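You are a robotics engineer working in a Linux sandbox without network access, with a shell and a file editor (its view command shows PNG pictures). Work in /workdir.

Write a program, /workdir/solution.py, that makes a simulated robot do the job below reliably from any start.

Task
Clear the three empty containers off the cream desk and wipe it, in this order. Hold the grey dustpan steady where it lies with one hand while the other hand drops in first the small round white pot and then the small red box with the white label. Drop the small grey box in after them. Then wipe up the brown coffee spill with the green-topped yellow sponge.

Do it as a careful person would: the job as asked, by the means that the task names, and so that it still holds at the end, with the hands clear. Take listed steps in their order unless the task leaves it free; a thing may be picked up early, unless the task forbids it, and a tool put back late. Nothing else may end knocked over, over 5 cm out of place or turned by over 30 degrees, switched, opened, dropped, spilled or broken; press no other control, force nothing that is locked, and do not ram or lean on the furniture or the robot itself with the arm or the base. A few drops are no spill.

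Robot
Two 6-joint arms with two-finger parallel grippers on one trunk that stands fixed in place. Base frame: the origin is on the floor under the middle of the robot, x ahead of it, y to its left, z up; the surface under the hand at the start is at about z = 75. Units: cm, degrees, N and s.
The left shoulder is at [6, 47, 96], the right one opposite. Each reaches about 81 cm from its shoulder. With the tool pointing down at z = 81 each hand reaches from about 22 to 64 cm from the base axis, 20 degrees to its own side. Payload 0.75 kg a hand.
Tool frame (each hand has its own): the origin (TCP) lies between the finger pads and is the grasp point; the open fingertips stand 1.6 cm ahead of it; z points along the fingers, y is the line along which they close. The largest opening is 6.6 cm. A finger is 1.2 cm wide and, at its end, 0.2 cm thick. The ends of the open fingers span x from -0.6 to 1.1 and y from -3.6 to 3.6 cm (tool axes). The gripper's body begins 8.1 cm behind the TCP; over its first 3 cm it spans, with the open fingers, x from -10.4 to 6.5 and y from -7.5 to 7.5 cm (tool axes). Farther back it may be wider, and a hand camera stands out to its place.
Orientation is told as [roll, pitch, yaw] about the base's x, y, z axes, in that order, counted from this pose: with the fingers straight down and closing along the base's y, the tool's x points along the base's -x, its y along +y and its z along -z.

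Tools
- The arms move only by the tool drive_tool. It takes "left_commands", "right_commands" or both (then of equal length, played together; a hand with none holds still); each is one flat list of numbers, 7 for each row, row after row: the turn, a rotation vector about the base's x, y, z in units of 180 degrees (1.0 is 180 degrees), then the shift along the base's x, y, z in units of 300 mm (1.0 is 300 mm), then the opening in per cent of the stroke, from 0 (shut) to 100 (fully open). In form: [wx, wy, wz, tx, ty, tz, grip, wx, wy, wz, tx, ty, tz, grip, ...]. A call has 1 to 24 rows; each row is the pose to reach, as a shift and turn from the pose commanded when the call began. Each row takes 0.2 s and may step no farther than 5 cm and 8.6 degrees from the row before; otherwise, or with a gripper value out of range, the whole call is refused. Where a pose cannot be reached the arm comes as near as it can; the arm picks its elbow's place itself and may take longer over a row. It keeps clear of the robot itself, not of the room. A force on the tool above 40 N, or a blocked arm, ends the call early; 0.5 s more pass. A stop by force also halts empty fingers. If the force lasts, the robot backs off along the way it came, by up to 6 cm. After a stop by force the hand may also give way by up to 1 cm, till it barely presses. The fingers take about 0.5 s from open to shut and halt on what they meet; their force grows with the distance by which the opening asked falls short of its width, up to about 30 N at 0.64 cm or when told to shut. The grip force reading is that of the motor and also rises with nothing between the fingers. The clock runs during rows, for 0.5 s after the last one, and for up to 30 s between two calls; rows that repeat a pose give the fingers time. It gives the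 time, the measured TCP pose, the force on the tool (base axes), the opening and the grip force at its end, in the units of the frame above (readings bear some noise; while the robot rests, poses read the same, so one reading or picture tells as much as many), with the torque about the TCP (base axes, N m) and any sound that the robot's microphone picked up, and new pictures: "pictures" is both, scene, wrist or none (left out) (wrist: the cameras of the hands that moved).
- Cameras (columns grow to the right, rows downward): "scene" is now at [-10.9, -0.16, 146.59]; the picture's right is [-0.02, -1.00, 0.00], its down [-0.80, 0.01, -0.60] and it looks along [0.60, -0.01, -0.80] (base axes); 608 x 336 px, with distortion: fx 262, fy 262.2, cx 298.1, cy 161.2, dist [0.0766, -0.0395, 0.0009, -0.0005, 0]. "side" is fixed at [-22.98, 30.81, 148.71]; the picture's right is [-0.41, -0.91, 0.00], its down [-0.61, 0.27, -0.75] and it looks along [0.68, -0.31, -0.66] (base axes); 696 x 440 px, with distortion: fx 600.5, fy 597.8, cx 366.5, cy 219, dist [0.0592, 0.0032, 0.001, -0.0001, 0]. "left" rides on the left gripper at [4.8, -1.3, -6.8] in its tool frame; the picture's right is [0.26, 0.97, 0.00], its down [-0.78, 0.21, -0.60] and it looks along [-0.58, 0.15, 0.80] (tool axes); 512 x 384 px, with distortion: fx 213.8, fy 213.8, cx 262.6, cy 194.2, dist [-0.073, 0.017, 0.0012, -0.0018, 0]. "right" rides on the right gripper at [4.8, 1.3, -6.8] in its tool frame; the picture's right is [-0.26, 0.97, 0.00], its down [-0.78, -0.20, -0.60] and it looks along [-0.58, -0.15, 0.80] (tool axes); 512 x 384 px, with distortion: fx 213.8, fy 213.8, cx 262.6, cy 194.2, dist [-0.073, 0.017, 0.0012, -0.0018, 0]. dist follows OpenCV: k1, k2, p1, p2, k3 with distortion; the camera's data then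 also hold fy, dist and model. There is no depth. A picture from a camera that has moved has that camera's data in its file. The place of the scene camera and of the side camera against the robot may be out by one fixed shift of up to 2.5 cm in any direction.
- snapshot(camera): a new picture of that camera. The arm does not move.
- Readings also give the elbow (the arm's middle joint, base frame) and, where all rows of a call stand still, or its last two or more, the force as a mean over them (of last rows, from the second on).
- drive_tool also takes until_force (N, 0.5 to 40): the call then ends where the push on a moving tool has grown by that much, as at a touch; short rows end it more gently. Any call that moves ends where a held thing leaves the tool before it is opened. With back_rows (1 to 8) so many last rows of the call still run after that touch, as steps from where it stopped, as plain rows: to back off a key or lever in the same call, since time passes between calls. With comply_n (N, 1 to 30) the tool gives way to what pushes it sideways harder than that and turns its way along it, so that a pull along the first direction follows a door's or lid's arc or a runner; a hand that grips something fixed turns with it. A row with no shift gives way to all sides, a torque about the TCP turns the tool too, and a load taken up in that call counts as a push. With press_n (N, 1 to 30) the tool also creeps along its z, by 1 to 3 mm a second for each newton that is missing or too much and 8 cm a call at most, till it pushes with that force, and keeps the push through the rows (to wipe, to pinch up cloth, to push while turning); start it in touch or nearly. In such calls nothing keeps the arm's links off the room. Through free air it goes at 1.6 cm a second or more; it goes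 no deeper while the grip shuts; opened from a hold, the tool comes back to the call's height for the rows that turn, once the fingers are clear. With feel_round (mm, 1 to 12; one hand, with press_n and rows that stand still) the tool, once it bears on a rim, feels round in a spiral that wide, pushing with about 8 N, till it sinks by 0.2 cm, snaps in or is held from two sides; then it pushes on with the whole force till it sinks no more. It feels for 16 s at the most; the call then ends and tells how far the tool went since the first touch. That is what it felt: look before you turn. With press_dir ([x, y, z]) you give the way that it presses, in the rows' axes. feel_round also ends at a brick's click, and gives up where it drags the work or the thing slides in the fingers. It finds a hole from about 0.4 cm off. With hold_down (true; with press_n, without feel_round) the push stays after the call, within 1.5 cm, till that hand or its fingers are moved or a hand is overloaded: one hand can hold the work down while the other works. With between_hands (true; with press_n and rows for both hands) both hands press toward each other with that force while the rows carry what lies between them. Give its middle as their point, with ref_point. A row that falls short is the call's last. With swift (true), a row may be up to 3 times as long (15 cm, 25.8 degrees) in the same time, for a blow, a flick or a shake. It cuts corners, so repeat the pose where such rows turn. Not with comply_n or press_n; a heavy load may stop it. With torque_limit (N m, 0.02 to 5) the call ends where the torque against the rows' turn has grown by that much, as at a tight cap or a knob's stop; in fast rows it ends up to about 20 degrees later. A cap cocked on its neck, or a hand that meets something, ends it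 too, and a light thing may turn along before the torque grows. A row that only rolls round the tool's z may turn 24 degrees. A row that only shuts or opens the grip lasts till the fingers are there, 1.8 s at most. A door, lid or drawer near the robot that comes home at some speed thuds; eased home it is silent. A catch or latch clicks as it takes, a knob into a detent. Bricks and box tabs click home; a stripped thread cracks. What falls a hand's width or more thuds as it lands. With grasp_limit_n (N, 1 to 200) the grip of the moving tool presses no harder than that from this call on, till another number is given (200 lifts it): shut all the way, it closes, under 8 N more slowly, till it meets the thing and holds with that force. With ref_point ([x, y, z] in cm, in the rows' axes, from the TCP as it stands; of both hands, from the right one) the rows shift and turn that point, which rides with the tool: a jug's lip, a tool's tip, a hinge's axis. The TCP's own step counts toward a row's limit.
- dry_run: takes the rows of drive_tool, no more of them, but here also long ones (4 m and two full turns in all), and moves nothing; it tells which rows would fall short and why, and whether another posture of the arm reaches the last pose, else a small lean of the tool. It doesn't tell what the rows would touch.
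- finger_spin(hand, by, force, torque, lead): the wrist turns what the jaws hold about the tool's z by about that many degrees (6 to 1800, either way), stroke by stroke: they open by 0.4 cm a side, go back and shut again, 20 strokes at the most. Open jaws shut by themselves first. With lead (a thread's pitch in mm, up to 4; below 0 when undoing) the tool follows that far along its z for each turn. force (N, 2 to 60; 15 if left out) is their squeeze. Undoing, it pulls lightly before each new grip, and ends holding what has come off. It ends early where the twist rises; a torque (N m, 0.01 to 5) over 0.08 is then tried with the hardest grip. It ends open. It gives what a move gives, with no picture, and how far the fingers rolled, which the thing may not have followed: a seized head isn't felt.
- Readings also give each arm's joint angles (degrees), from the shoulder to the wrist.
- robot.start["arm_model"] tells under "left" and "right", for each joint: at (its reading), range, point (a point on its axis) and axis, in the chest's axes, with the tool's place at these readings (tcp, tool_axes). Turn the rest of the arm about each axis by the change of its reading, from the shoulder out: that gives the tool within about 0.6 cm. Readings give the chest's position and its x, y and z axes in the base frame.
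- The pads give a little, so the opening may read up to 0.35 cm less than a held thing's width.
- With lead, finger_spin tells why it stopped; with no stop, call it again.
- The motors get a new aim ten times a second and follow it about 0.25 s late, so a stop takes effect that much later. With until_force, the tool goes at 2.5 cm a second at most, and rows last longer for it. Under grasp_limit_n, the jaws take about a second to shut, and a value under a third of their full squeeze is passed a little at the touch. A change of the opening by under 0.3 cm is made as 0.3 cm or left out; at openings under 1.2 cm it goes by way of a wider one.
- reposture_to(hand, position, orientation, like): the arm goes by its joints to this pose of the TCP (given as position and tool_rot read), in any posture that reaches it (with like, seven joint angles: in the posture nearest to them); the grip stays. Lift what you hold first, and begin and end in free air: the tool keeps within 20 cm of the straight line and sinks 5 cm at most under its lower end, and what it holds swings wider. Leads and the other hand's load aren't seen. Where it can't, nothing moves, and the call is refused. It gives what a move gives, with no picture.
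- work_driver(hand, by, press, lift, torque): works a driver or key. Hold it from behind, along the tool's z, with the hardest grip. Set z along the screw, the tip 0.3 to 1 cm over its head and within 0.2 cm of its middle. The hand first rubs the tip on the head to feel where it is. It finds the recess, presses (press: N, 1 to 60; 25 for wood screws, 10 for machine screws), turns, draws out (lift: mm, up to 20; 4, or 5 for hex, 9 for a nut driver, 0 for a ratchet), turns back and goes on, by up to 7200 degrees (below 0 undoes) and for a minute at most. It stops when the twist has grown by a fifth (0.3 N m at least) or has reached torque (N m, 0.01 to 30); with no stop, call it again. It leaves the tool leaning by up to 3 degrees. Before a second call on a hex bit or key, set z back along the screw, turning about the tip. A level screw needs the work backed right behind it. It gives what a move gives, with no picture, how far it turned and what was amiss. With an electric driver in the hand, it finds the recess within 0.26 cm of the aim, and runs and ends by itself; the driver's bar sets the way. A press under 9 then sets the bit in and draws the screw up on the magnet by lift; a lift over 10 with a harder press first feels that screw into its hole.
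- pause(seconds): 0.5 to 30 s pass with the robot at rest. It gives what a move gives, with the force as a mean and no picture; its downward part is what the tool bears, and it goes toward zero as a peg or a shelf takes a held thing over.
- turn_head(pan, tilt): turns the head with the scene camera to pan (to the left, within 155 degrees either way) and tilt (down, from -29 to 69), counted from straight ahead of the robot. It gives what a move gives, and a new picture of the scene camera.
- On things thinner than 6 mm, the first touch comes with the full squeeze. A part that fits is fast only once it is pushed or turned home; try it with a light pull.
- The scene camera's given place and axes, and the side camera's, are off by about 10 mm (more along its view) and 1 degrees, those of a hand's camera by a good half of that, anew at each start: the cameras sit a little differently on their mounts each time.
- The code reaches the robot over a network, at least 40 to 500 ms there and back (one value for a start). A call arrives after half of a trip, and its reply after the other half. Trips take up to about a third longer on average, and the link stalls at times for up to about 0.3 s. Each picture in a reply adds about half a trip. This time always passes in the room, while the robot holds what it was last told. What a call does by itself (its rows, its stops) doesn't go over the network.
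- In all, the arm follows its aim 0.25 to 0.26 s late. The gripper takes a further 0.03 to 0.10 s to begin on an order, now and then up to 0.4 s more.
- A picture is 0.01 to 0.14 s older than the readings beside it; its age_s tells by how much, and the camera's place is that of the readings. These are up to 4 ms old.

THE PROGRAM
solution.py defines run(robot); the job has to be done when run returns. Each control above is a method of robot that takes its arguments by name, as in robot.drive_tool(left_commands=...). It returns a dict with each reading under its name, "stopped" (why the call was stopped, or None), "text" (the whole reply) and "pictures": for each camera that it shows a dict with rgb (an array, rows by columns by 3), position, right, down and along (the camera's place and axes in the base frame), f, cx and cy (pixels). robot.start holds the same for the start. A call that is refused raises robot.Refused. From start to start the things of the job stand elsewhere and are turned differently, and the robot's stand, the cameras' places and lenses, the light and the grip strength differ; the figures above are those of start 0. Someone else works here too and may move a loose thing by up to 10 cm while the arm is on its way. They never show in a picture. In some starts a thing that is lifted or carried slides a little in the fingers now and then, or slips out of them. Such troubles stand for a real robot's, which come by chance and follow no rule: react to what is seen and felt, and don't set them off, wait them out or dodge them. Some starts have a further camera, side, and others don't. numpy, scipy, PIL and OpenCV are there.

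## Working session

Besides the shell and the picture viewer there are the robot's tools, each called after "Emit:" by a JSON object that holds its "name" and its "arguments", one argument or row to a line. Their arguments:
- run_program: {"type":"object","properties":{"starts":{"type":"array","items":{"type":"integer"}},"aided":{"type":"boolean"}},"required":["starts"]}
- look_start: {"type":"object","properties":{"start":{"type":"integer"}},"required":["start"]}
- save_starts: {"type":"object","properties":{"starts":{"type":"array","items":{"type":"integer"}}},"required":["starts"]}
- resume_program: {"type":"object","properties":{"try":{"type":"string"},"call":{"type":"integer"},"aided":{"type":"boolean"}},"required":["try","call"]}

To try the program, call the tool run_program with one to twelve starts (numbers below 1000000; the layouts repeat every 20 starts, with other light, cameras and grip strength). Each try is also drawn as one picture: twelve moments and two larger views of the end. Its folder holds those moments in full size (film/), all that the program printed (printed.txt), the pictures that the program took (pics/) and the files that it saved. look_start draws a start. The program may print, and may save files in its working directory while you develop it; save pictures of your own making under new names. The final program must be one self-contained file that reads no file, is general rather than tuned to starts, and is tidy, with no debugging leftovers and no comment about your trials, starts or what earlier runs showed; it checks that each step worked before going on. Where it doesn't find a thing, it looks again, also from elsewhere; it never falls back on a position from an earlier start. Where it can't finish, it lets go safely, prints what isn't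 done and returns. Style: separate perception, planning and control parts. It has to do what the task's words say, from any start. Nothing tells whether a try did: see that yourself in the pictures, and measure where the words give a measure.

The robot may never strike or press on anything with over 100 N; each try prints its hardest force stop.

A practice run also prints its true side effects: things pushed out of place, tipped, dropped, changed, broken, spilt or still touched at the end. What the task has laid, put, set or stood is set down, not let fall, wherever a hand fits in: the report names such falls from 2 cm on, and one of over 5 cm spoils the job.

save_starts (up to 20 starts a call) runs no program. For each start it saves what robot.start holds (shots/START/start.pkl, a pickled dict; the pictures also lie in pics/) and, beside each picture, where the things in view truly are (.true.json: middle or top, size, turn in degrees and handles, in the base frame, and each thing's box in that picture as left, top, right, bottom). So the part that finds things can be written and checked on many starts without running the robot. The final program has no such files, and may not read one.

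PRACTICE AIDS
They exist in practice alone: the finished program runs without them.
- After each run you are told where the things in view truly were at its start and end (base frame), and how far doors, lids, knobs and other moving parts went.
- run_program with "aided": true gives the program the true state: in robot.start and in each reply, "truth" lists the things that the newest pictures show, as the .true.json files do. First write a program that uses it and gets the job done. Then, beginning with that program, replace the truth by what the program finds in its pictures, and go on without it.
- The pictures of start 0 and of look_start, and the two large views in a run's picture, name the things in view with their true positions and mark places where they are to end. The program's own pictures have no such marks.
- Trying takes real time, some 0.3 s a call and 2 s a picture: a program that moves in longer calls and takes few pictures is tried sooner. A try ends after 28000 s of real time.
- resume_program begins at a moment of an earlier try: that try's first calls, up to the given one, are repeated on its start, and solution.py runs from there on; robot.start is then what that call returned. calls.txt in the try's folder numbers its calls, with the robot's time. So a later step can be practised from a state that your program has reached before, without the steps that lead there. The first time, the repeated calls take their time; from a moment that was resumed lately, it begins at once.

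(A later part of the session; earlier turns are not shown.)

```bash
cd /workdir && cat runs/020_start41/printed.txt; cat runs/020_start41/trace.txt | cut -c1-190 | head -230; cat dev/trouble.py
```

```text
trouble grey box white pot
belief shifted white pot [ 2.6 -8.   0. ]
Setback: the white pot is not where it was.
let fall at [53.6  8.  83.8]
Setback: the grey box is not held.
Done.
calls 153 cpu 21
trouble grey box white pot
  1 l n 5 t   2  34.1  24.0 112.5 lag -0.2  0.2  0.2 F -10 9 -11 op 6.60 g0 rise<survey  
  2 r n 5 t   4  33.4 -11.7 112.6 lag -0.1 -0.2  0.3 F -14 -18 -15 op 6.60 g0 rise<survey  
  3 l n 9 t   6  18.6  32.2 114.7 lag  0.4 -0.2  0.5 F 7 -6 8 op 6.60 g0 _t<go  
  4 r n12 t  10  25.0 -35.1 113.7 lag  0.4  0.3  0.5 F 9 7 8 op 6.60 g0 _t<go  
[5] place scene dustp e-3.0,-1.1,-0.0,-1 s0.75 c1.00  
[5] place scene spray e-1.8,-1.7,-0.0,+0 s0.65 c1.00  
[5] place scene red b e-2.6,-1.5,-0.0,+1 s0.80 c1.00  
[5] place scene spong e-3.5,-2.0,-0.0,+0 s0.95 c1.00  
[5] place scene grey  e-3.9,-1.8,-0.0,-3 s0.72 c1.00  
[5] place scene white e-2.3,-1.5,-0.0,+0 s0.74 c0.60  
  6 l n14 t  16  47.8  21.1  99.7 lag -0.3  0.5 -0.2 F -16 8 -4 op 6.60 g0 _t<go  
  8 l n 8 t  19  48.0  15.5  90.7 lag -0.1  0.1  0.6 F 4 -2 7 op 6.60 g0 _t<go  
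 10 l n 8 t  23  49.2  13.8  95.2 lag -0.2  0.1 -0.2 F -22 18 -7 op 6.60 g0 _t<go  
 12 l n13 t  27  30.7  -9.5  89.2 lag -0.0  0.3 -1.8 F 9 -16 -0 op 6.60 g0 _t<go  
 14 l n19 t  33  18.4  32.2 113.8 lag  0.2 -0.2 -0.4 F 2 -0 -8 op 6.60 g0 _t<go  
 15 r n 7 t  36  31.1 -20.9 101.5 lag -0.2 -0.5  0.2 F -8 -10 -4 op 6.60 g0 _t<go  
 17 r n 8 t  39  31.3 -22.1  90.5 lag -0.2 -0.2  0.3 F 7 8 2 op 6.60 g0 _t<go  
 19 r n 8 t  42  33.8 -20.0  95.7 lag -0.2 -0.4  0.3 F -10 -12 -5 op 6.60 g0 _t<go  
 21 r n12 t  46  45.5   3.6  90.9 lag -0.2 -0.7 -0.1 F -15 -20 -2 op 6.60 g0 _t<go  
 23 r n19 t  52  25.0 -34.9 113.6 lag  0.3  0.5  0.4 F 7 5 4 op 6.60 g0 _t<go  
[23] BA 2.7s white e-2.9,+1.6,+0.0,+0 | grey  e-2.8,+1.5,+0.0,-1 | spong e-2.7,+1.9,+0.0,-2 | red b e-3.4,+1.8,+0.0,-0 | dustp e-3.7,+1.1,+0.0,-0
    5du:0.17 5re:0.09 5sp:0.08 5gr:0.10 5wh:0.33 7re:0.03 7sp:0.05 7gr:0.05 7wh:0.05 9sp:0.04 9gr:0.05 9wh:0.04 11sp:0.04 11gr:0.04 11wh:0.05 13du:0.16 16du:0.08 16re:0.02 18du:0.05 18sp:0.0
    scene [-2.7  1.   4.1] [-0.3 -0.9  0.7]
    left [ 0.6  0.1 -0.9] [-0.6 -0.4  1.5] [-2.8  0.1 -0.1] [-4.2 -0.4  2.8]
    right [0.1 0.3 0.3] [-0.1 -0.3  1.8] [-1.8  2.2  0.2] [-1.7  1.9  1.1]
[23] BA 2.6s white e-2.8,+1.6,+0.0,+0 | grey  e-2.8,+1.6,+0.0,-1 | spong e-2.8,+1.9,+0.0,-2 | red b e-3.4,+1.8,+0.0,-0 | dustp e-3.7,+1.1,+0.0,-0
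    5du:0.17 5re:0.09 5sp:0.09 5gr:0.09 5wh:0.32 7re:0.03 7sp:0.05 7gr:0.05 7wh:0.06 9sp:0.04 9gr:0.05 9wh:0.04 11sp:0.04 11gr:0.04 11wh:0.05 13du:0.16 16du:0.08 16re:0.02 18du:0.05 18sp:0.0
    scene [-2.7  0.9  4.1] [-0.2 -1.   0.7]
    left [ 0.6  0.1 -0.9] [-0.6 -0.3  1.4] [-2.8  0.1 -0.1] [-4.3 -0.4  2.8]
    right [0.1 0.3 0.3] [-0.1 -0.3  1.8] [-1.8  2.1  0.2] [-1.7  1.9  1.2]
[23] BA 3.2s white e-3.2,+1.4,+0.0,+0 | grey  e-3.2,+1.3,+0.0,-1 | spong e-3.2,+1.6,+0.0,-1 | red b e-3.7,+1.4,+0.0,-0 | dustp e-3.8,+0.7,+0.0,-0
    5du:0.14 5re:0.10 5sp:0.07 5gr:0.11 5wh:0.35 7re:0.03 7sp:0.04 7gr:0.04 7wh:0.06 9sp:0.03 9gr:0.05 9wh:0.04 11sp:0.03 11gr:0.03 11wh:0.05 13du:0.27 16du:0.08 16re:0.03 18du:0.05 18sp:0.0
    scene [-3.1  0.8  4.3] [-0.3 -0.9  0.4]
    left [ 0.7  0.1 -1. ] [-0.6 -0.4  1.2] [-3.  -0.3 -0.2] [-4.3 -0.5  2.8]
    right [0.2 0.3 0.4] [-0.1 -0.4  1.9] [-2.1  2.1  0.2] [-1.8  1.9  1.5]
belief shifted white pot [ 2.6 -8.   0. ]
 26 r n11 t  69  26.3 -29.6  90.9 lag  0.2 -0.1  1.0 F 2 1 7 op 6.60 g0 _t<go  
 29 r n 1 t  72  26.7 -30.0  87.0 lag  0.2 -0.0  1.1 F 2 1 7 op 6.60 g0 descend<take  
 30 r n 1 t  73  26.6 -29.9  85.8 lag  0.2 -0.2  1.1 F 2 -2 7 op 6.60 g0 descend<take  
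 31 r n 1 t  74  26.4 -29.4  84.5 lag  0.0 -0.1  1.0 F 4 -1 8 op 6.60 g0 descend<take  
 32 r n 1 t  75  26.3 -29.2  84.2 lag -0.2 -0.0  0.9 F -5 -1 5 op 6.60 g0 descend<take  
 35 r n 1 t  78  26.6 -29.0  82.7 lag -0.0 -0.1  1.0 F 3 -2 7 op 6.60 g0 descend<take  
 36 r n 1 t  79  26.6 -28.6  81.4 lag  0.1 -0.1  0.9 F 4 0 6 op 6.60 g0 descend<take  
 37 r n 1 t  80  26.4 -28.3  80.3 lag  0.2 -0.1  1.0 F 5 -0 6 op 6.60 g0 descend<take  
 38 r n 1 t  82  26.1 -28.2  79.9 lag  0.0 -0.1  0.9 F -3 -2 6 op 6.60 g0 descend<take  
 39 r n 3 t  86  26.1 -28.2  79.8 lag  0.0 -0.1  0.8 F -2 -0 4 op 2.79 g9 set_opening<grip  
 40 r n 1 t  87  25.8 -28.3  79.7 lag -0.3 -0.3  0.2 F 2 2 -9 op 2.70 g10 hold_pan<clear  
 41 l n21 t  92  58.0   4.2  86.4 lag -0.3  0.1 -0.9 F -17 14 2 op 6.60 g0 _t<go  
[42] close left white pot None
Setback: the white pot is not where it was.
 44 l n19 t  99  21.1  29.5 113.4 lag  0.3 -0.2 -0.1 F 0 -0 -8 op 6.60 g0 _t<go  
[45] place scene white e-2.1,+1.3,-0.0,+0 s0.81 c0.63  
 46 l n17 t 106  57.3  11.3  86.9 lag -0.6 -0.0 -0.4 F -18 12 2 op 6.60 g0 _t<go  
[47] close left white pot ('white e-3.6,+1.8,+0.1,+0', 'vs exp', array([-1.5 ,  0.51,  0.07]), 0.0)
 48 l n 1 t 108  57.4  11.6  85.2 lag -0.1 -0.1  0.3 F 4 -2 5 op 6.60 g0 descend<take  
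 49 l n 1 t 109  57.1  11.7  83.3 lag -0.0  0.1  0.3 F 4 -4 5 op 6.60 g0 descend<take  
 50 l n 1 t 110  57.0  11.8  81.5 lag -0.4  0.5 -0.4 F -16 12 4 op 6.60 g0 descend<take  
 51 l n 1 t 111  57.3  11.3  81.9 lag -0.5  0.4 -0.3 F -14 10 4 op 6.60 g0 descend<take  
[52] close left white pot ('white e-3.4,+1.7,-0.1,+0', 'vs exp', array([ 0.18, -0.11, -0.16]), 0.0)
 53 l n 1 t 113  57.5  11.1  80.0 lag -0.9  0.5 -0.3 F -15 13 4 op 6.60 g0 descend<take  
 54 l n 1 t 114  58.3  10.9  78.7 lag -0.9  0.4 -0.4 F -18 11 5 op 6.60 g0 descend<take  
 55 l n 1 t 116  58.6  10.6  77.6 lag -0.7  0.2 -0.4 F -19 13 4 op 6.60 g0 descend<take  
 56 l n 1 t 117  58.7  10.6  77.6 lag -0.6  0.1 -0.1 F -8 5 4 op 6.60 g0 descend<take  
 57 l n 1 t 118  58.8  10.7  77.4 lag -0.4  0.1 -0.1 F -6 3 4 op 6.60 g0 descend<take  
 58 l n 3 t 122  58.8  10.9  77.2 lag -0.4  0.2 -0.2 F -4 3 5 op 3.29 g10 set_opening<grip  
 59 l n 6 t 124  58.6  11.0  85.2 lag -0.5  0.4 -3.3 F -2 1 -7 op 3.29 g9 rise<clear  
 60 l n16 t 128  29.1 -17.6  88.0 lag  0.1  0.2 -0.6 F -11 27 -1 op 3.29 g10 _t<go  
 61 l n 2 t 130  28.7 -17.6  83.8 lag -0.1  0.3 -0.7 F 6 -12 4 op 3.29 g10 descend<set_down  
 62 l n 1 t 131  28.7 -17.8  82.0 lag -0.3  0.2 -0.3 F -3 5 4 op 3.29 g10 descend<set_down  
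 63 l n 1 t 132  28.9 -17.8  80.7 lag -0.4  0.2  0.1 F 3 -7 4 op 3.29 g10 descend<set_down  
 64 l n 1 t 134  28.9 -17.6  78.5 lag -0.4  0.3 -0.6 F -13 31 4 op 3.29 g10 descend<set_down  
 65 l n 1 t 135  29.1 -17.9  78.7 lag -0.2  0.2 -0.3 F -3 8 4 op 3.29 g9 descend<set_down  
 66 l n 1 t 136  29.1 -17.6  78.0 lag -0.1  0.3 -0.6 F 5 -11 2 op 3.29 g10 descend<set_down  
 67 l n 3 t 138  29.1 -17.7  77.9 lag -0.1  0.3 -0.7 F 5 -13 1 op 4.87 g0 set_opening<let_go  
 68 l n 6 t 140  28.9 -17.5  85.8 lag -0.2  0.5 -3.4 F -3 4 -7 op 4.87 g0 rise<withdraw  
 69 l n 3 t 142  29.0 -17.6  86.6 lag -0.2  0.4 -2.6 F 3 -7 -3 op 6.57 g0 set_opening<withdraw  
[70] place left white e-1.1,+3.0,+0.3,+0 s0.74 c1.00  
 72 l n11 t 148  31.4  11.4  85.5 lag -0.3  0.2 -1.2 F 10 -12 -4 op 6.57 g0 _t<go  
[73] close left red box ('red b e-2.3,+2.8,-0.1,-2', 'vs exp', array([ 1.37,  1.41, -0.11]), -1.8)
 74 l n 1 t 150  33.1  12.1  85.3 lag -0.2 -0.0  0.5 F 3 -3 6 op 6.57 g0 descend<take  
 75 l n 1 t 152  33.1  12.0  82.5 lag -0.1  0.0  0.5 F 3 -2 6 op 6.57 g0 descend<take  
 76 l n 1 t 153  32.8  12.0  81.0 lag -0.2  0.4  0.2 F -5 6 5 op 6.57 g0 descend<take  
 77 l n 1 t 154  32.7  11.8  80.9 lag -0.4  0.5  0.1 F -9 10 5 op 6.57 g0 descend<take  
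[78] close left red box ('red b e-2.5,+3.0,+0.1,-2', 'vs exp', array([-0.13,  0.13,  0.21]), -0.3)
 79 l n 1 t 156  32.7  11.3  79.7 lag -0.4  0.5  0.3 F -8 8 5 op 6.57 g0 descend<take  
 80 l n 1 t 158  32.6  11.0  78.3 lag -0.4  0.5  0.3 F -8 10 5 op 6.57 g0 descend<take  
 81 l n 1 t 159  32.5  10.7  77.1 lag -0.4  0.6  0.3 F -8 9 6 op 6.57 g0 descend<take  
 82 l n 1 t 160  32.6  10.5  76.8 lag -0.4  0.5  0.2 F -8 9 6 op 6.57 g0 descend<take  
 83 l n 3 t 164  32.6  10.3  76.8 lag -0.3  0.3  0.3 F -6 5 4 op 3.44 g10 set_opening<grip  
 84 l n 6 t 166  32.6  10.4  86.5 lag -0.3  0.3 -1.6 F -1 2 -9 op 3.41 g10 rise<clear  
 85 l n11 t 169  36.6 -15.4  88.0 lag -0.2  0.6 -0.8 F -14 24 0 op 3.41 g10 _t<go  
 86 l n 2 t 171  36.8 -16.2  84.0 lag -0.2  0.5 -0.7 F -10 20 3 op 3.41 g10 descend<set_down  
 87 l n 1 t 172  36.9 -16.4  82.3 lag -0.1  0.2 -0.1 F 3 -3 5 op 3.41 g10 descend<set_down  
 88 l n 1 t 173  36.8 -16.0  80.5 lag -0.2  0.1 -0.1 F 3 -7 5 op 3.41 g10 descend<set_down  
 89 l n 1 t 174  36.8 -15.9  78.9 lag -0.2  0.3 -0.4 F -3 5 5 op 3.41 g10 descend<set_down  
 90 l n 1 t 176  36.8 -15.9  78.4 lag -0.2  0.5 -0.6 F -9 16 5 op 3.41 g10 descend<set_down  
 91 l n 3 t 177  36.8 -15.9  78.3 lag -0.2  0.4 -0.6 F -10 15 6 op 5.02 g0 set_opening<let_go  
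 92 l n 6 t 180  36.8 -15.8  85.8 lag -0.2  0.6 -3.8 F -2 3 -9 op 5.02 g0 rise<withdraw  
 93 l n 3 t 182  36.8 -15.7  85.9 lag -0.2  0.6 -3.7 F 4 -7 -7 op 6.60 g0 set_opening<withdraw  
[94] place left red b e-2.2,+3.9,+0.3,-0 s0.74 c0.62  
 95 r n 3 t 184  25.9 -28.3  80.0 lag -0.2 -0.2  0.5 F 3 -1 -2 op 3.69 g0 set_opening<let_go  
 96 r n 6 t 186  25.4 -28.2  91.1 lag -0.6 -0.1 -0.1 F -1 -1 -12 op 3.69 g0 rise<withdraw  
 97 r n 3 t 188  25.4 -28.2  91.2 lag -0.6 -0.2 -0.0 F 0 1 -9 op 6.60 g0 set_opening<withdraw  
 98 r n10 t 191  27.5 -36.2 113.9 lag -0.3 -0.1  0.5 F -9 -5 -11 op 6.60 g0 _t<go  
[99] place scene dustp e-3.8,+0.6,+0.0,+0 s0.82 c0.89  
100 l n15 t 197  63.1  15.3  83.9 lag -0.4  0.2 -2.8 F 26 -14 -4 op 6.60 g0 _t<go  
[101] close left grey box ('grey  e-3.7,+1.4,-0.1,-1', 'vs exp', array([-0.52,  0.06, -0.14]), -0.3)
102 l n 1 t 199  63.6  15.3  83.6 lag -0.3  0.7 -2.8 F 26 -12 -4 op 6.60 g0 descend<take  
103 l n 1 t 200  63.6  14.3  84.1 lag -0.4  0.4 -1.1 F -16 9 0 op 6.60 g0 descend<take  
104 l n 1 t 202  63.8  14.2  82.0 lag -0.5  0.3 -0.5 F -21 11 4 op 6.60 g0 descend<take  
105 l n 1 t 203  64.0  14.2  81.1 lag -0.6  0.2 -0.4 F -23 13 4 op 6.60 g0 descend<take  
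[106] close left grey box ('grey  e-3.7,+1.3,-0.1,-1', 'vs exp', array([-0.02, -0.04,  0.01]), 0.0)
107 l n 1 t 205  64.5  14.1  79.3 lag -0.5  0.3 -0.5 F -24 13 4 op 6.60 g0 descend<take  
108 l n 1 t 206  64.9  13.8  78.3 lag -0.3  0.3 -0.4 F -26 14 4 op 6.60 g0 descend<take  
109 l n 1 t 207  65.1  13.5  77.0 lag -0.3  0.3 -0.4 F -19 11 6 op 6.60 g0 descend<take  
110 l n 1 t 209  65.2  13.4  76.9 lag -0.2  0.2 -0.2 F -11 7 5 op 6.60 g0 descend<take  
111 l n 1 t 210  65.1  13.4  76.8 lag -0.1  0.2 -0.0 F -9 6 4 op 6.60 g0 descend<take  
112 l n 3 t 212  65.1  13.4  76.7 lag -0.2  0.2 -0.2 F -1 2 6 op 4.90 g9 set_opening<grip  
113 l n 6 t 215  64.7  13.5  84.4 lag -0.6  0.3 -3.6 F -2 2 -8 op 4.90 g10 rise<clear  
114 l n 5 t 217  56.9   5.7  83.4 lag -0.4  0.5 -2.9 F 11 -9 -7 op 4.90 g9 _t<go  
115 l n 3 t 219  56.9   5.6  83.5 lag -0.5  0.5 -2.8 F 11 -10 -5 op 6.60 g0 set_opening<_t  
let fall at [53.6  8.  83.8]
116 l n 3 t 224  56.8   5.6  83.6 lag -0.5  0.4 -2.6 F 13 -9 -3 op 0.00 g26 set_opening<_t  
Setback: the grey box is not held.
117 l n 3 t 226  56.9   5.6  83.7 lag -0.5  0.4 -2.5 F 12 -8 -4 op 6.60 g0 set_opening<recover  
118 l n 2 t 227  56.9   5.6  85.7 lag -0.5  0.4 -3.5 F -1 2 -8 op 6.60 g0 rise<recover  
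[119] place scene grey  e-31.1,-23.3,+0.3,-46 s0.89 c0.71  
121 l n11 t 232  50.6  26.8  84.0 lag -0.6 -0.2 -1.5 F 19 -10 -5 op 6.60 g0 _t<go  
[122] close left sponge ('spong e-3.1,+1.2,+0.8,-1', 'vs exp', array([ 0.09, -0.44,  0.78]), -0.3)
123 l n 1 t 235  51.7  26.2  84.6 lag -0.6  0.3 -0.3 F -13 7 -0 op 6.60 g0 descend<take  
124 l n 1 t 236  52.0  25.1  82.9 lag -0.5  0.4  0.2 F -17 10 2 op 6.60 g0 descend<take  
125 l n 1 t 237  52.0  24.5  81.3 lag -0.5  0.4  0.1 F -16 9 2 op 6.60 g0 descend<take  
126 l n 1 t 238  52.3  24.2  81.1 lag -0.4  0.3  0.1 F -19 11 2 op 6.60 g0 descend<take  
[127] close left sponge ('spong e-3.0,+1.5,+0.9,-2', 'vs exp', array([0.05, 0.32, 0.11]), -0.2)
128 l n 1 t 240  52.5  23.8  79.7 lag -0.4  0.4  0.1 F -16 10 4 op 6.60 g0 descend<take  
129 l n 1 t 241  52.7  23.2  78.7 lag -0.4  0.4  0.1 F -17 9 4 op 6.60 g0 descend<take  
130 l n 1 t 243  53.0  22.7  77.6 lag -0.3  0.6  0.1 F -18 10 5 op 6.60 g0 descend<take  
131 l n 1 t 244  53.2  22.4  77.4 lag -0.1  0.5  0.1 F -18 11 4 op 6.60 g0 descend<take  
132 l n 3 t 250  53.2  22.3  77.4 lag -0.1  0.5  0.1 F 1 2 4 op 2.39 g8 set_opening<grip  
133 l n 3 t 252  52.7  22.3  81.1 lag -0.6  0.5 -2.1 F -1 2 -8 op 1.89 g9 rise<wipe  
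134 l n10 t 255  37.8  22.4  81.5 lag -0.4  0.4 -0.8 F 13 -10 -5 op 1.86 g9 _t<go  
135 l n 1 t 257  38.5  21.6  81.2 lag -0.0  0.0  0.6 F 1 1 5 op 1.86 g9 descend<scrub  
136 l n 1 t 258  38.0  21.9  78.6 lag -0.1 -0.1  0.6 F 4 -2 5 op 1.86 g10 descend<scrub  
137 l n 1 t 259  38.0  21.9  77.6 lag -0.2 -0.2  0.5 F -1 0 7 op 1.86 g9 descend<scrub  
138 l n24 t 265  35.4  16.7  77.6 lag -0.0  0.5  0.5 F -5 9 5 op 1.86 g9 scrub<wipe  
139 l n24 t 271  43.9  24.2  77.4 lag -0.5 -0.2  0.3 F -13 7 6 op 1.86 g9 scrub<wipe  
140 l n 6 t 273  42.0  21.2  77.4 lag  0.1  0.5  0.2 F -0 2 5 op 1.86 g10 scrub<wipe  
141 l n 4 t 275  41.4  21.3  81.5 lag -0.5  0.6 -1.6 F -2 1 -9 op 1.86 g9 rise<scrub  
142 l n10 t 278  52.7  22.4  82.8 lag -0.3  0.1 -0.3 F -21 11 1 op 1.86 g9 _t<go  
143 l n 1 t 279  53.3  22.4  80.7 lag -0.1  0.1  0.3 F 4 -3 5 op 1.86 g9 descend<set_down  
144 l n 1 t 281  53.2  22.5  78.9 lag  0.1  0.2  0.3 F 5 -3 4 op 1.86 g9 descend<set_down  
145 l n 1 t 282  52.9  22.4  77.9 lag  0.0  0.2  0.5 F 6 -2 6 op 1.86 g10 descend<set_down  
146 l n 1 t 283  52.9  22.5  77.4 lag -0.1  0.3  0.5 F -4 3 8 op 1.86 g10 descend<set_down  
147 l n 3 t 285  53.0  22.4  77.2 lag -0.0  0.2  0.2 F 3 -1 4 op 6.54 g0 set_opening<let_go  
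148 l n 2 t 286  51.6  24.7  79.4 lag -0.5  0.1 -1.6 F 16 -10 -7 op 6.54 g0 withdraw<set_down  
149 l n 5 t 288  51.7  24.7  88.8 lag -0.4  0.2 -2.0 F -2 0 -9 op 6.54 g0 rise<withdraw  
150 l n13 t 292  21.1  29.7 113.2 lag  0.3 -0.0 -0.3 F 3 -1 -6 op 6.54 g0 _t<go  
Done.

# ---- practice troubles ----
_init, _take, _travel = Job.__init__, Skills.take, Hand.travel
def _i(s, robot):
    _init(s, robot); r = np.random.default_rng(int(abs(sum(robot.start["left_position"]) * 100 + robot.start["pictures"]["scene"]["f"] * 1000)))
    T.update(rng=r, slip=[POT, POT, RED_BOX, GREY_BOX, SPONGE][r.integers(5)], move=[POT, RED_BOX, GREY_BOX, SPONGE, PAN][r.integers(5)])
    print("trouble", T["slip"], T["move"])
T = {}
_with, _either, _sponge = Planner.with_pan_held, Planner.with_either_hand, Planner.sponge_plan
def _shift(w, names):
    if T["move"] in names:
        n, T["move"], r = T["move"], None, T["rng"]; t = w.things[n]
        for _ in range(200):
            a, d = r.uniform(0, 6.3), r.uniform(3, 10); p = t.pose.p + [d * np.cos(a), d * np.sin(a), 0]; lo, hi = w.area((4, -45), (36, -4))
            if (p[:2] > lo).all() and (p[:2] < hi).all() and all(min(s.distance(np.array([*(Pose(p, t.pose.R).outward(underside(t.shape)) if n == PAN else [p])]) + UP).min() for s in solids_of(m, o.shape, o.pose)) > (2 if n == PAN else 5) for m, o in w.things.items() if m != n) and (n == PAN or not w.is_in_pan(p)):
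                w.things[n] = replace(t, pose=Pose(p, t.pose.R)); print("belief shifted", n, np.round(p - t.pose.p, 1)); break
def _w(s, names, holding=None): _shift(s.world, [names[0]] + [PAN] * (holding is None)); return _with(s, names, holding)
def _e(s, name): _shift(s.world, [name]); return _either(s, name)
def _s(s): _shift(s.world, [SPONGE]); return _sponge(s)
def _t(h, route):
    if h.load is not None and h.load.name == T["slip"]:
        T["slip"] = None; k = max(2, int(len(route) * T["rng"].uniform(0, 0.55))); _travel(h, route[:k]); o = h.link.told_opening[h.side]
        h.set_opening(FULL_OPENING); print("let fall at", np.round(h.tool.p, 1))
        if h.load.name == SPONGE: h.raise_command(5)
        h.set_opening(o); h.check_grip(); route = route[k - 1:]
    _travel(h, route)
Job.__init__, Planner.with_pan_held, Planner.with_either_hand, Planner.sponge_plan, Hand.travel = _i, _w, _e, _s, _t
```

```bash
cd /workdir && export OMP_NUM_THREADS=1 OPENBLAS_NUM_THREADS=1; cat dev/show.py dev/at.py; python dev/show.py 20.41:94-122; ls runs/020_start41 runs/020_start41/marked
```

```text
"""python dev/show.py RUN:CALL,CALL ... -> view/a.png"""
import sys; sys.path.insert(0,'/workdir/dev')
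from rp import *
ims=[]
for x in sys.argv[1:]:
    a,cs=x.split(':')
    for c in cs.split(','):
        lo,_,hi=c.partition('-')
        for f in sorted(glob.glob(rundir(a)+'/marked/*.jpg')):
            if int(lo)<=int(f[-7:-4])<=int(hi or lo):
                im=cv2.imread(f); cv2.putText(im,a,(4,34),0,.5,(0,255,255),1); ims.append(im)
n=len(ims); cols=min(n,3 if n<7 else 4); sheet(ims,cols,'/workdir/view/a.png',500 if cols<4 else 400)
"""job state at a call of a run: S,job=at('19.48',141)"""
import sys; sys.path.insert(0,'/workdir/dev')
from rp import *
def at(a,call,own=True):
    S=module(rundir(a) if own else None); L=log(a); fake=Fake(L[:call+1]); job=S.Job(fake)
    import io,contextlib
    with contextlib.redirect_stdout(io.StringIO()):
        try: job.run()
        except End as e: err=e
    return S,job,fake
def convert(S0,job0,fake):
    """the same state, with the current source"""
    S=module(); job=S.Job(fake); P=lambda p:S.Pose(p.p,p.R)
    job.link.readings=job0.link.readings; job.calibration.errors=job0.calibration.errors
    job.calibration.mounts={k:P(m) for k,m in job0.calibration.mounts.items()}
    for n,t in job0.world.things.items(): job.world.things[n]=S.Sighting(n,S.SHAPES[n][S0.SHAPES[n].index(t.shape)],P(t.pose),None)
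    for k in('unseen','tumbled','cleared','corner','spill','stain'): setattr(job.world,k,getattr(job0.world,k))
    return S,job
runs/020_start41:
calls.txt
film
film.png
log.pkl
marked
pics
printed.txt
solution.py
trace.txt

runs/020_start41/marked:
005.jpg
007.jpg
009.jpg
011.jpg
013.jpg
016.jpg
018.jpg
020.jpg
022.jpg
024.jpg
025.jpg
027.jpg
028.jpg
033.jpg
034.jpg
042.jpg
043.jpg
045.jpg
047.jpg
052.jpg
070.jpg
071.jpg
073.jpg
078.jpg
094.jpg
099.jpg
101.jpg
106.jpg
119.jpg
120.jpg
122.jpg
127.jpg
151.jpg
152.jpg
```

View /workdir/view/a.png

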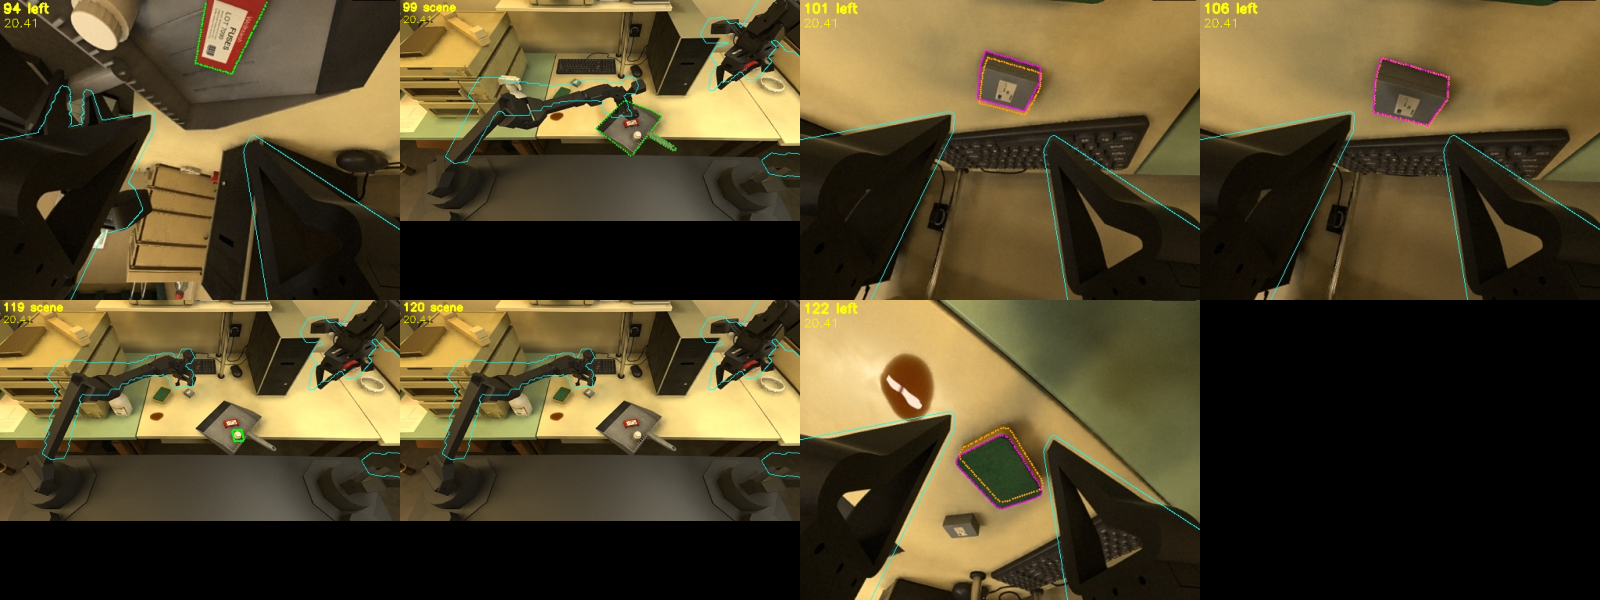

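```bash
cd /workdir && cat src/2_calib.py; cat dev/rp.py; cat dev/trace.py
```

```text
# ---- Where the cameras and the hands truly are -----------------------------------------

FINGERTIP = np.array([[0.76, 3.34, TIP_AHEAD], [-0.26, 3.32, TIP_AHEAD]])
FINGER_EDGES = np.array([[0.19, 0.48, -1.0], [-0.33, 0.08, -1.0]])


def finger_outlines(opening):
    """For each finger, four points of the tool frame: up one edge, across the tip, down the other."""
    tip = FINGERTIP + [0, (opening - FULL_OPENING) / 2, 0]
    chain = np.array([tip[0] + 1.5 * FINGER_EDGES[0], tip[0], tip[1], tip[1] + 1.5 * FINGER_EDGES[1]])
    return chain, chain * [1, -1, 1]


def hide_fingers(view, mount, opening):
    for chain in finger_outlines(opening):
        pixels = view.project(chain, mount)
        edges = np.array([unit(pixels[0] - pixels[1]), unit(pixels[3] - pixels[2])])
        view.hide_pixels(np.vstack([pixels, pixels[[0, 3]] + 700 * edges]), 4)


def fit_mount(views):
    """A hand camera's place in the tool frame, from the open fingertips' outline in its pictures."""
    view = views[0]
    told = view.tool.inverse() @ view.told
    brightest = np.max([v.brightness for v in views], axis=0)
    points, normals = [], []
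    for chain in finger_outlines(FULL_OPENING):
        pixels = view.project(chain, told)
        for k in range(3):
            across = unit((pixels[k + 1] - pixels[k])[::-1] * [1, -1])
            points.append(chain[k] + np.linspace(0.15, 0.85, 12)[:, None] * (chain[k + 1] - chain[k]))
            normals += [across * np.sign(across @ (pixels[k] - pixels.mean(axis=0)))] * 12
    points, normals = np.vstack(points), np.array(normals)
    sideways, forward = np.arange(-1.7, 1.71, 0.085), np.arange(-1.5, 1.51, 0.3)
    shifts = np.array(list(itertools.product(sideways, sideways, forward))) @ told.R.T
    pixels, logs = view.project(points - shifts[:, None], told), np.log(brightest + 0.03)
    contrast = (sample(logs, pixels + 3 * normals) - sample(logs, pixels - 3 * normals)).clip(-1, 1)
    shift = shifts[contrast.mean(axis=1).argmax()]
    for reach in (4, 3, 2):
        pixels = view.project(points - shift, told)
        offsets, steepness = edge_offsets(-brightest, pixels, normals, reach)
        found = pixels + offsets[:, None] * normals
        weights = ramp(steepness / np.percentile(steepness, 70), 0.1, 0.6)
        shift = least_squares(lambda s: weights * ((view.project(points - s, told) - found) * normals).sum(1),
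                              shift, loss="cauchy").x
    return told.shifted(shift)


def agreeing(sightings):
    """For each thing, the sightings that agree on its turn, as decided by the clearest ones."""
    def alike(a, b):
        return a.name == b.name and a.turned_like(b.pose).angle_to(b.pose) < 25

    def support(sighting):
        return sum(s.score * s.coverage * s.view.scale_at(s.pose.p) for s in sightings if alike(s, sighting))

    leaders = {s.name: s for s in sorted(sightings, key=support)}
    return [s for s in sightings if alike(s, leaders[s.name])]


class Calibration:
    """The errors of the told camera places and tool poses, found by making all views agree.

    A hand's error has a part that turns with the tool and a part that turns with the arm.
    """

    SCENE_DOUBT = np.r_[1.7, 1.7, 1.7, np.radians([1.0, 1.0, 1.0])]
    HAND_DOUBT = np.r_[0.3, 0.3, 0.4, np.radians([1.5, 1.5, 2.5]), 0.6, 0.6, 0.4, np.radians([2.0, 2.0, 1.0])]
    VIEW_DOUBT = np.r_[0.1, 0.1, 0.1, np.radians([0.3, 0.3, 0.3])]

    def __init__(self, shoulders):
        self.shoulders = shoulders
        self.doubts = {"scene": self.SCENE_DOUBT, "left": self.HAND_DOUBT, "right": self.HAND_DOUBT}
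        self.errors = {source: 0 * doubt for source, doubt in self.doubts.items()}
        self.mounts = {}

    def true_tool(self, side, read, error=None):
        error = self.errors[side] if error is None else error
        arm = turn("z", heading(read.p - self.shoulders[side]))
        return Pose(read.p + read.R @ error[:3] + arm @ error[6:9],
                    Rotation.from_rotvec(read.R @ error[3:6] + arm @ error[9:]).as_matrix() @ read.R)

    def as_read(self, side, tool):
        """What the motors read when the tool truly has this pose."""
        return self.true_tool(side, tool, -self.errors[side])

    def camera(self, view, error=None):
        error = self.errors[view.source] if error is None else error
        if view.source == "scene":
            return Pose(view.told.p + error[:3], view.told.R @ turn_by(error[3:]))
        mount = self.mounts.get(view.source, view.tool.inverse() @ view.told)
        return self.true_tool(view.source, view.tool, error) @ mount

    def adjust(self, sightings):
        """Fit all errors to the sightings, leaving out those that disagree; returns the things' poses."""
        sightings = list(sightings)
        while True:
            poses, misfits = self._solve(sightings)
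            if max(misfits) < 0.35:
                return poses
            del sightings[int(np.argmax(misfits))]

    def _solve(self, sightings):
        starts = {s.name: s.pose for s in reversed(sightings)}
        views = {id(s.view.told): s.view for s in sightings}
        doubts = {**self.doubts, **{key: self.VIEW_DOUBT for key in views},
                  **{name: np.array([20.0, 20.0, 1.0]) for name in starts}}
        ends = np.cumsum([len(d) for d in doubts.values()])

        def unpack(x):
            values = {key: part * doubts[key] for key, part in zip(doubts, np.split(x, ends))}
            cameras = {key: self.camera(view, values[view.source]) @ Pose.small(values[key])
                       for key, view in views.items()}
            poses = {name: Pose.flat(*start.p[:2] + values[name][:2], start.yaw + np.degrees(values[name][2]))
                     for name, start in starts.items()}
            return values, cameras, poses

        def gaps(sighting, cameras, poses):
            points, normals, found, _ = sighting.edges
            pose, period = poses[sighting.name], sighting.shape.period
            twist = wrap(pose.yaw - sighting.pose.yaw, period) if period else 0.0
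            pose = Pose.flat(*pose.p[:2], sighting.pose.yaw + twist)
            pixels = sighting.view.project(pose.outward(points), cameras[id(sighting.view.told)])
            return ((pixels - found) * normals).sum(axis=1)

        def residuals(x):
            _, cameras, poses = unpack(x)
            rows = [x]
            for s in sightings:
                blur = np.hypot(0.5, 0.06 * s.view.scale_at(s.pose.p))
                gap = gaps(s, cameras, poses) / blur
                rows.append(gap / (1 + (gap / 2) ** 2) ** 0.25 * np.sqrt(s.edges[3] * 12 / len(gap)))
            return np.concatenate(rows)

        values, cameras, poses = unpack(least_squares(residuals, np.zeros(ends[-1]), max_nfev=25, ftol=1e-4).x)
        self.errors = {source: values[source] for source in self.errors}
        misfits = [np.average(abs(gaps(s, cameras, poses)), weights=s.edges[3] + 1e-6)
                   / s.view.scale_at(s.pose.p) for s in sightings]
        return poses, misfits
"""replay a run's log offline with the current (or the run's own) source"""
import sys,pickle,glob,time,os; sys.path.insert(0,'/workdir/dev')
import numpy as np, cv2
def source(run=None):
    if run: 
        s=open(run+'/solution.py').read(); return s.split('# ---- dev only ----')[0]
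    return ''.join(open(f).read() for f in sorted(glob.glob('/workdir/src/*.py')))
def module(run=None):
    import types; m=types.ModuleType('sol'); sys.modules['sol']=m; src=source(run)
    open('/tmp/sol_%d.py'%os.getpid(),'w').write(src); exec(compile(src,'/tmp/sol_%d.py'%os.getpid(),'exec'),m.__dict__); return m
class End(BaseException): pass
class Fake:
    class Refused(Exception): pass
    def __init__(s,L,strict=False): s.L=L; s.start=L[0][2]; s.i=0; s.strict=strict; s.truth={}; s.note(s.start); s.warned=False
    def note(s,r):
        for t in r.get('truth',[]):
            if t['centre'][2]<108 or t['name']!='spare parts box': s.truth[t['name']]=t
    def __getattr__(s,n):
        def f(**kw):
            s.i+=1
            if s.i>=len(s.L): raise End('log ends')
            m,k,r=s.L[s.i]
            if m!=n or set(k)!=set(kw) or k.get('camera')!=kw.get('camera'): raise End(f'diverged at {s.i}: {m} {list(k)} vs {n} {list(kw)}')
            if 'refused' in r: raise s.Refused(r['refused'])
            s.note(r); return r
        return f
def rundir(a):
    n,_,s=str(a).partition('.'); return glob.glob(f'/workdir/runs/{int(n):03d}_start{s or "*"}')[0]
def log(a): return pickle.load(open(rundir(a)+'/log.pkl','rb'))
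NM={'white pot':'tablet pot','red box':'spare parts box','grey box':'washer box','sponge':'sponge','dustpan':'dustpan','spray bottle':'alcohol spray bottle'}
def tpose(S,t):
    if 'size' in t:
        p=S.Pose.flat(*t['centre'][:2],t['yaw']+(90 if t['name']=='washer box' else 0))
        if t['name']=='dustpan': pass
        return p
    c=np.array(t['corners'])[:,:2]; e=max([c[1]-c[0],c[2]-c[1]],key=np.linalg.norm)
    return S.Pose.flat(*t['centre'][:2],S.heading(e))
def draw(S,im,view,shape,pose,f=1,col=(255,0,255)):
    try:
        for u in (S.outline(view,shape.parts,pose).pixels if hasattr(S,"Outline") else S.outline(view,shape,pose)[1]):
            if abs(u).max()<3000: cv2.circle(im,(int((u[0]+.5)*f),int((u[1]+.5)*f)),1,col,-1)
    except Exception as e: pass
def sheet(ims,cols,path,w=None):
    w=w or max(i.shape[1] for i in ims); ims=[cv2.resize(i,(w,int(i.shape[0]*w/i.shape[1])),interpolation=cv2.INTER_AREA) for i in ims]
    h=max(i.shape[0] for i in ims); rows=-(-len(ims)//cols); o=np.zeros((rows*h,cols*w,3),np.uint8)
    for k,i in enumerate(ims): o[k//cols*h:k//cols*h+i.shape[0],k%cols*w:k%cols*w+w]=i
    cv2.imwrite(path,o)
def instrument(S,fake,verbose=True):
    """keeps views with pictures; prints estimates against truth"""
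    VIEWS=[]; oi=S.View.__init__
    def init(s,pic,*a,**k):
        oi(s,pic,*a,**k); s.bgr=pic['rgb'][:,:,::-1].copy(); s.call=fake.i; VIEWS.append(s); s.marks=[]
    S.View.__init__=init
    def err(n,pose):
        t=fake.truth.get(NM[n])
        if t is None: return f'{n[:5]} {pose.p[0]:.1f},{pose.p[1]:.1f},{pose.p[2]-75:.1f},{pose.yaw:.0f}'
        q=tpose(S,t); e=pose.p-q.p; per=S.SHAPES[n][0].period
        return f'{n[:5]} e{e[0]:+.1f},{e[1]:+.1f},{e[2]:+.1f},{S.wrap(pose.yaw-q.yaw,per) if per else 0:+.0f}'
    os_=S.Calibration._solve
    def solve(s,sg):
        t=time.time(); p,m=os_(s,sg)
        if verbose:
            print(f'[{fake.i}] BA {time.time()-t:.1f}s',' | '.join(err(n,q) for n,q in p.items()))
            print('   ',' '.join(f'{x.view.call}{x.name[:2]}:{y:.2f}' for x,y in zip(sg,m)))
            for k,e in s.errors.items(): print('   ',k,' '.join(str(np.round(e[i:i+3]*(57.3 if i%6 else 1),1)) for i in range(0,len(e),3)))
        return p,m
    S.Calibration._solve=solve
    op=S.World.place
    def place(s,x):
        op(s,x)
        if verbose and x.view.call==fake.i: print(f'[{fake.i}] place {x.view.source} {err(x.name,x.pose)} s{x.score:.2f} c{x.coverage:.2f} {x.shape.size if x.shape is not S.SHAPES[x.name][0] else ""} {"IN PAN" if x.name in s.cleared else ""}')
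        x.view.marks.append((x.shape,x.pose,(0,255,0)))
    S.World.place=place
    oc=S.World.close_up
    def cu(s,view,n,exp):
        p=oc(s,view,n,exp)
        if verbose: print(f'[{fake.i}] close {view.source}',n,None if p is None else (err(n,p),'vs exp',np.round(p.p-exp.p,2),round(float(S.wrap(p.yaw-exp.yaw)),1)))
        view.marks.append((s.things[n].shape,exp,(0,160,255)))
        if p is not None: view.marks.append((s.things[n].shape,p,(255,0,255)))
        return p
    S.World.close_up=cu
    return VIEWS
def pictures(S,VIEWS):
    out=[]
    for v in VIEWS:
        im=v.bgr.copy(); e=cv2.Canny((v.hidden*255).astype(np.uint8),50,100)>0; im[e]=(255,255,0)
        for sh,p,c in v.marks: draw(S,im,v,sh,p,1,c)
        cv2.putText(im,f'{v.call} {v.source}',(4,16),0,.55,(0,255,255),2); out.append(im)
    return out
if __name__=='__main__':
    a=sys.argv[1]; S=module(rundir(a) if 'own' in sys.argv else None); fake=Fake(log(a)); V=instrument(S,fake); t=time.time()
    try: S.run(fake)
    except End as e: print('END',e)
    print('cpu',round(time.time()-t))
    ims=pictures(S,V)
    for k in range(0,len(ims),12): sheet(ims[k:k+12],4,f'/workdir/view/rp{k//12}.png',480)
"""python dev/trace.py RUN... : replay with the run's own source; writes RUN/trace.txt, view sheets and benchmark data"""
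import sys; sys.path.insert(0,'/workdir/dev')
from rp import *
import io,contextlib,inspect
def one(a):
    S=module(rundir(a)); fake=Fake(log(a)); V=instrument(S,fake); out={}; oi=S.View.__init__; of=S.Skills.framed; oc=S.Link._call
    def init(s,pic,*x,**k): oi(s,pic,*x,**k); s.pic=pic; s.truth=dict(fake.truth)
    def framed(j,v):
        v=of(j,v); out[v.call]=dict(run=a,call=v.call,pic=v.pic,source=v.source,camera=(v.camera.p,v.camera.R),hidden=v.hidden>0.5,truth=v.truth,corner=j.world.corner,held=[h.load.name for h in j.hands.values() if h.load]); return v
    def call(s,side,rows,opt):
        try: return oc(s,side,rows,opt)
        finally:
            if fake.i<len(fake.L):
                r=s.readings; rd=s.read(side); t=rows[-1]; f=r[side+'_force']; fr=sys._getframe(); st=[]
                while fr: st.append(fr.f_code.co_name); fr=fr.f_back
                st=[x for x in st[1:st.index('persist') if 'persist' in st else st.index('leave') if 'leave' in st else 6] if x not in('drive','<lambda>','raise_command','follow','step','travel')][:2]
                print(f"{fake.i:3d} {side[0]} n{len(rows):2d} t{r['t']:4.0f} {rd.p[0]:5.1f} {rd.p[1]:5.1f} {rd.p[2]:5.1f} lag {rd.p[0]-t.p[0]:4.1f} {rd.p[1]-t.p[1]:4.1f} {rd.p[2]-t.p[2]:4.1f} F {f[0]:.0f} {f[1]:.0f} {f[2]:.0f} op {r[side+'_opening']:.2f} g{r[side+'_grip_force']:.0f} {'<'.join(st)} {'OUT' if 'out of reach' in r['text'] else ''} {(r['stopped'] or '')[11:65]}")
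    S.View.__init__=init; S.Skills.framed=framed; S.Link._call=call
    with open(rundir(a)+'/trace.txt','w') as f, contextlib.redirect_stdout(f):
        try: S.run(fake)
        except End as e: print('END',e)
    os.makedirs(rundir(a)+'/marked',exist_ok=True)
    for v,im in zip(V,pictures(S,V)): cv2.imwrite(rundir(a)+f'/marked/{v.call:03d}.jpg',im)
    if fake.truth: pickle.dump(list(out.values()),open(f'/workdir/data/{a}.pkl','wb'))
    return a,open(rundir(a)+'/trace.txt').read().count('END')
if __name__=='__main__':
    from multiprocessing import Pool
    runs=[]
    for a in sys.argv[1:]: runs+=[a] if '.' in a else [f'{a}.{d.split("start")[-1]}' for d in sorted(glob.glob(f'/workdir/runs/{int(a):03d}_*'))]
    with Pool(2,maxtasksperchild=1) as p: print('diverged:',[a for a,e in p.map(one,runs,1) if e])
```

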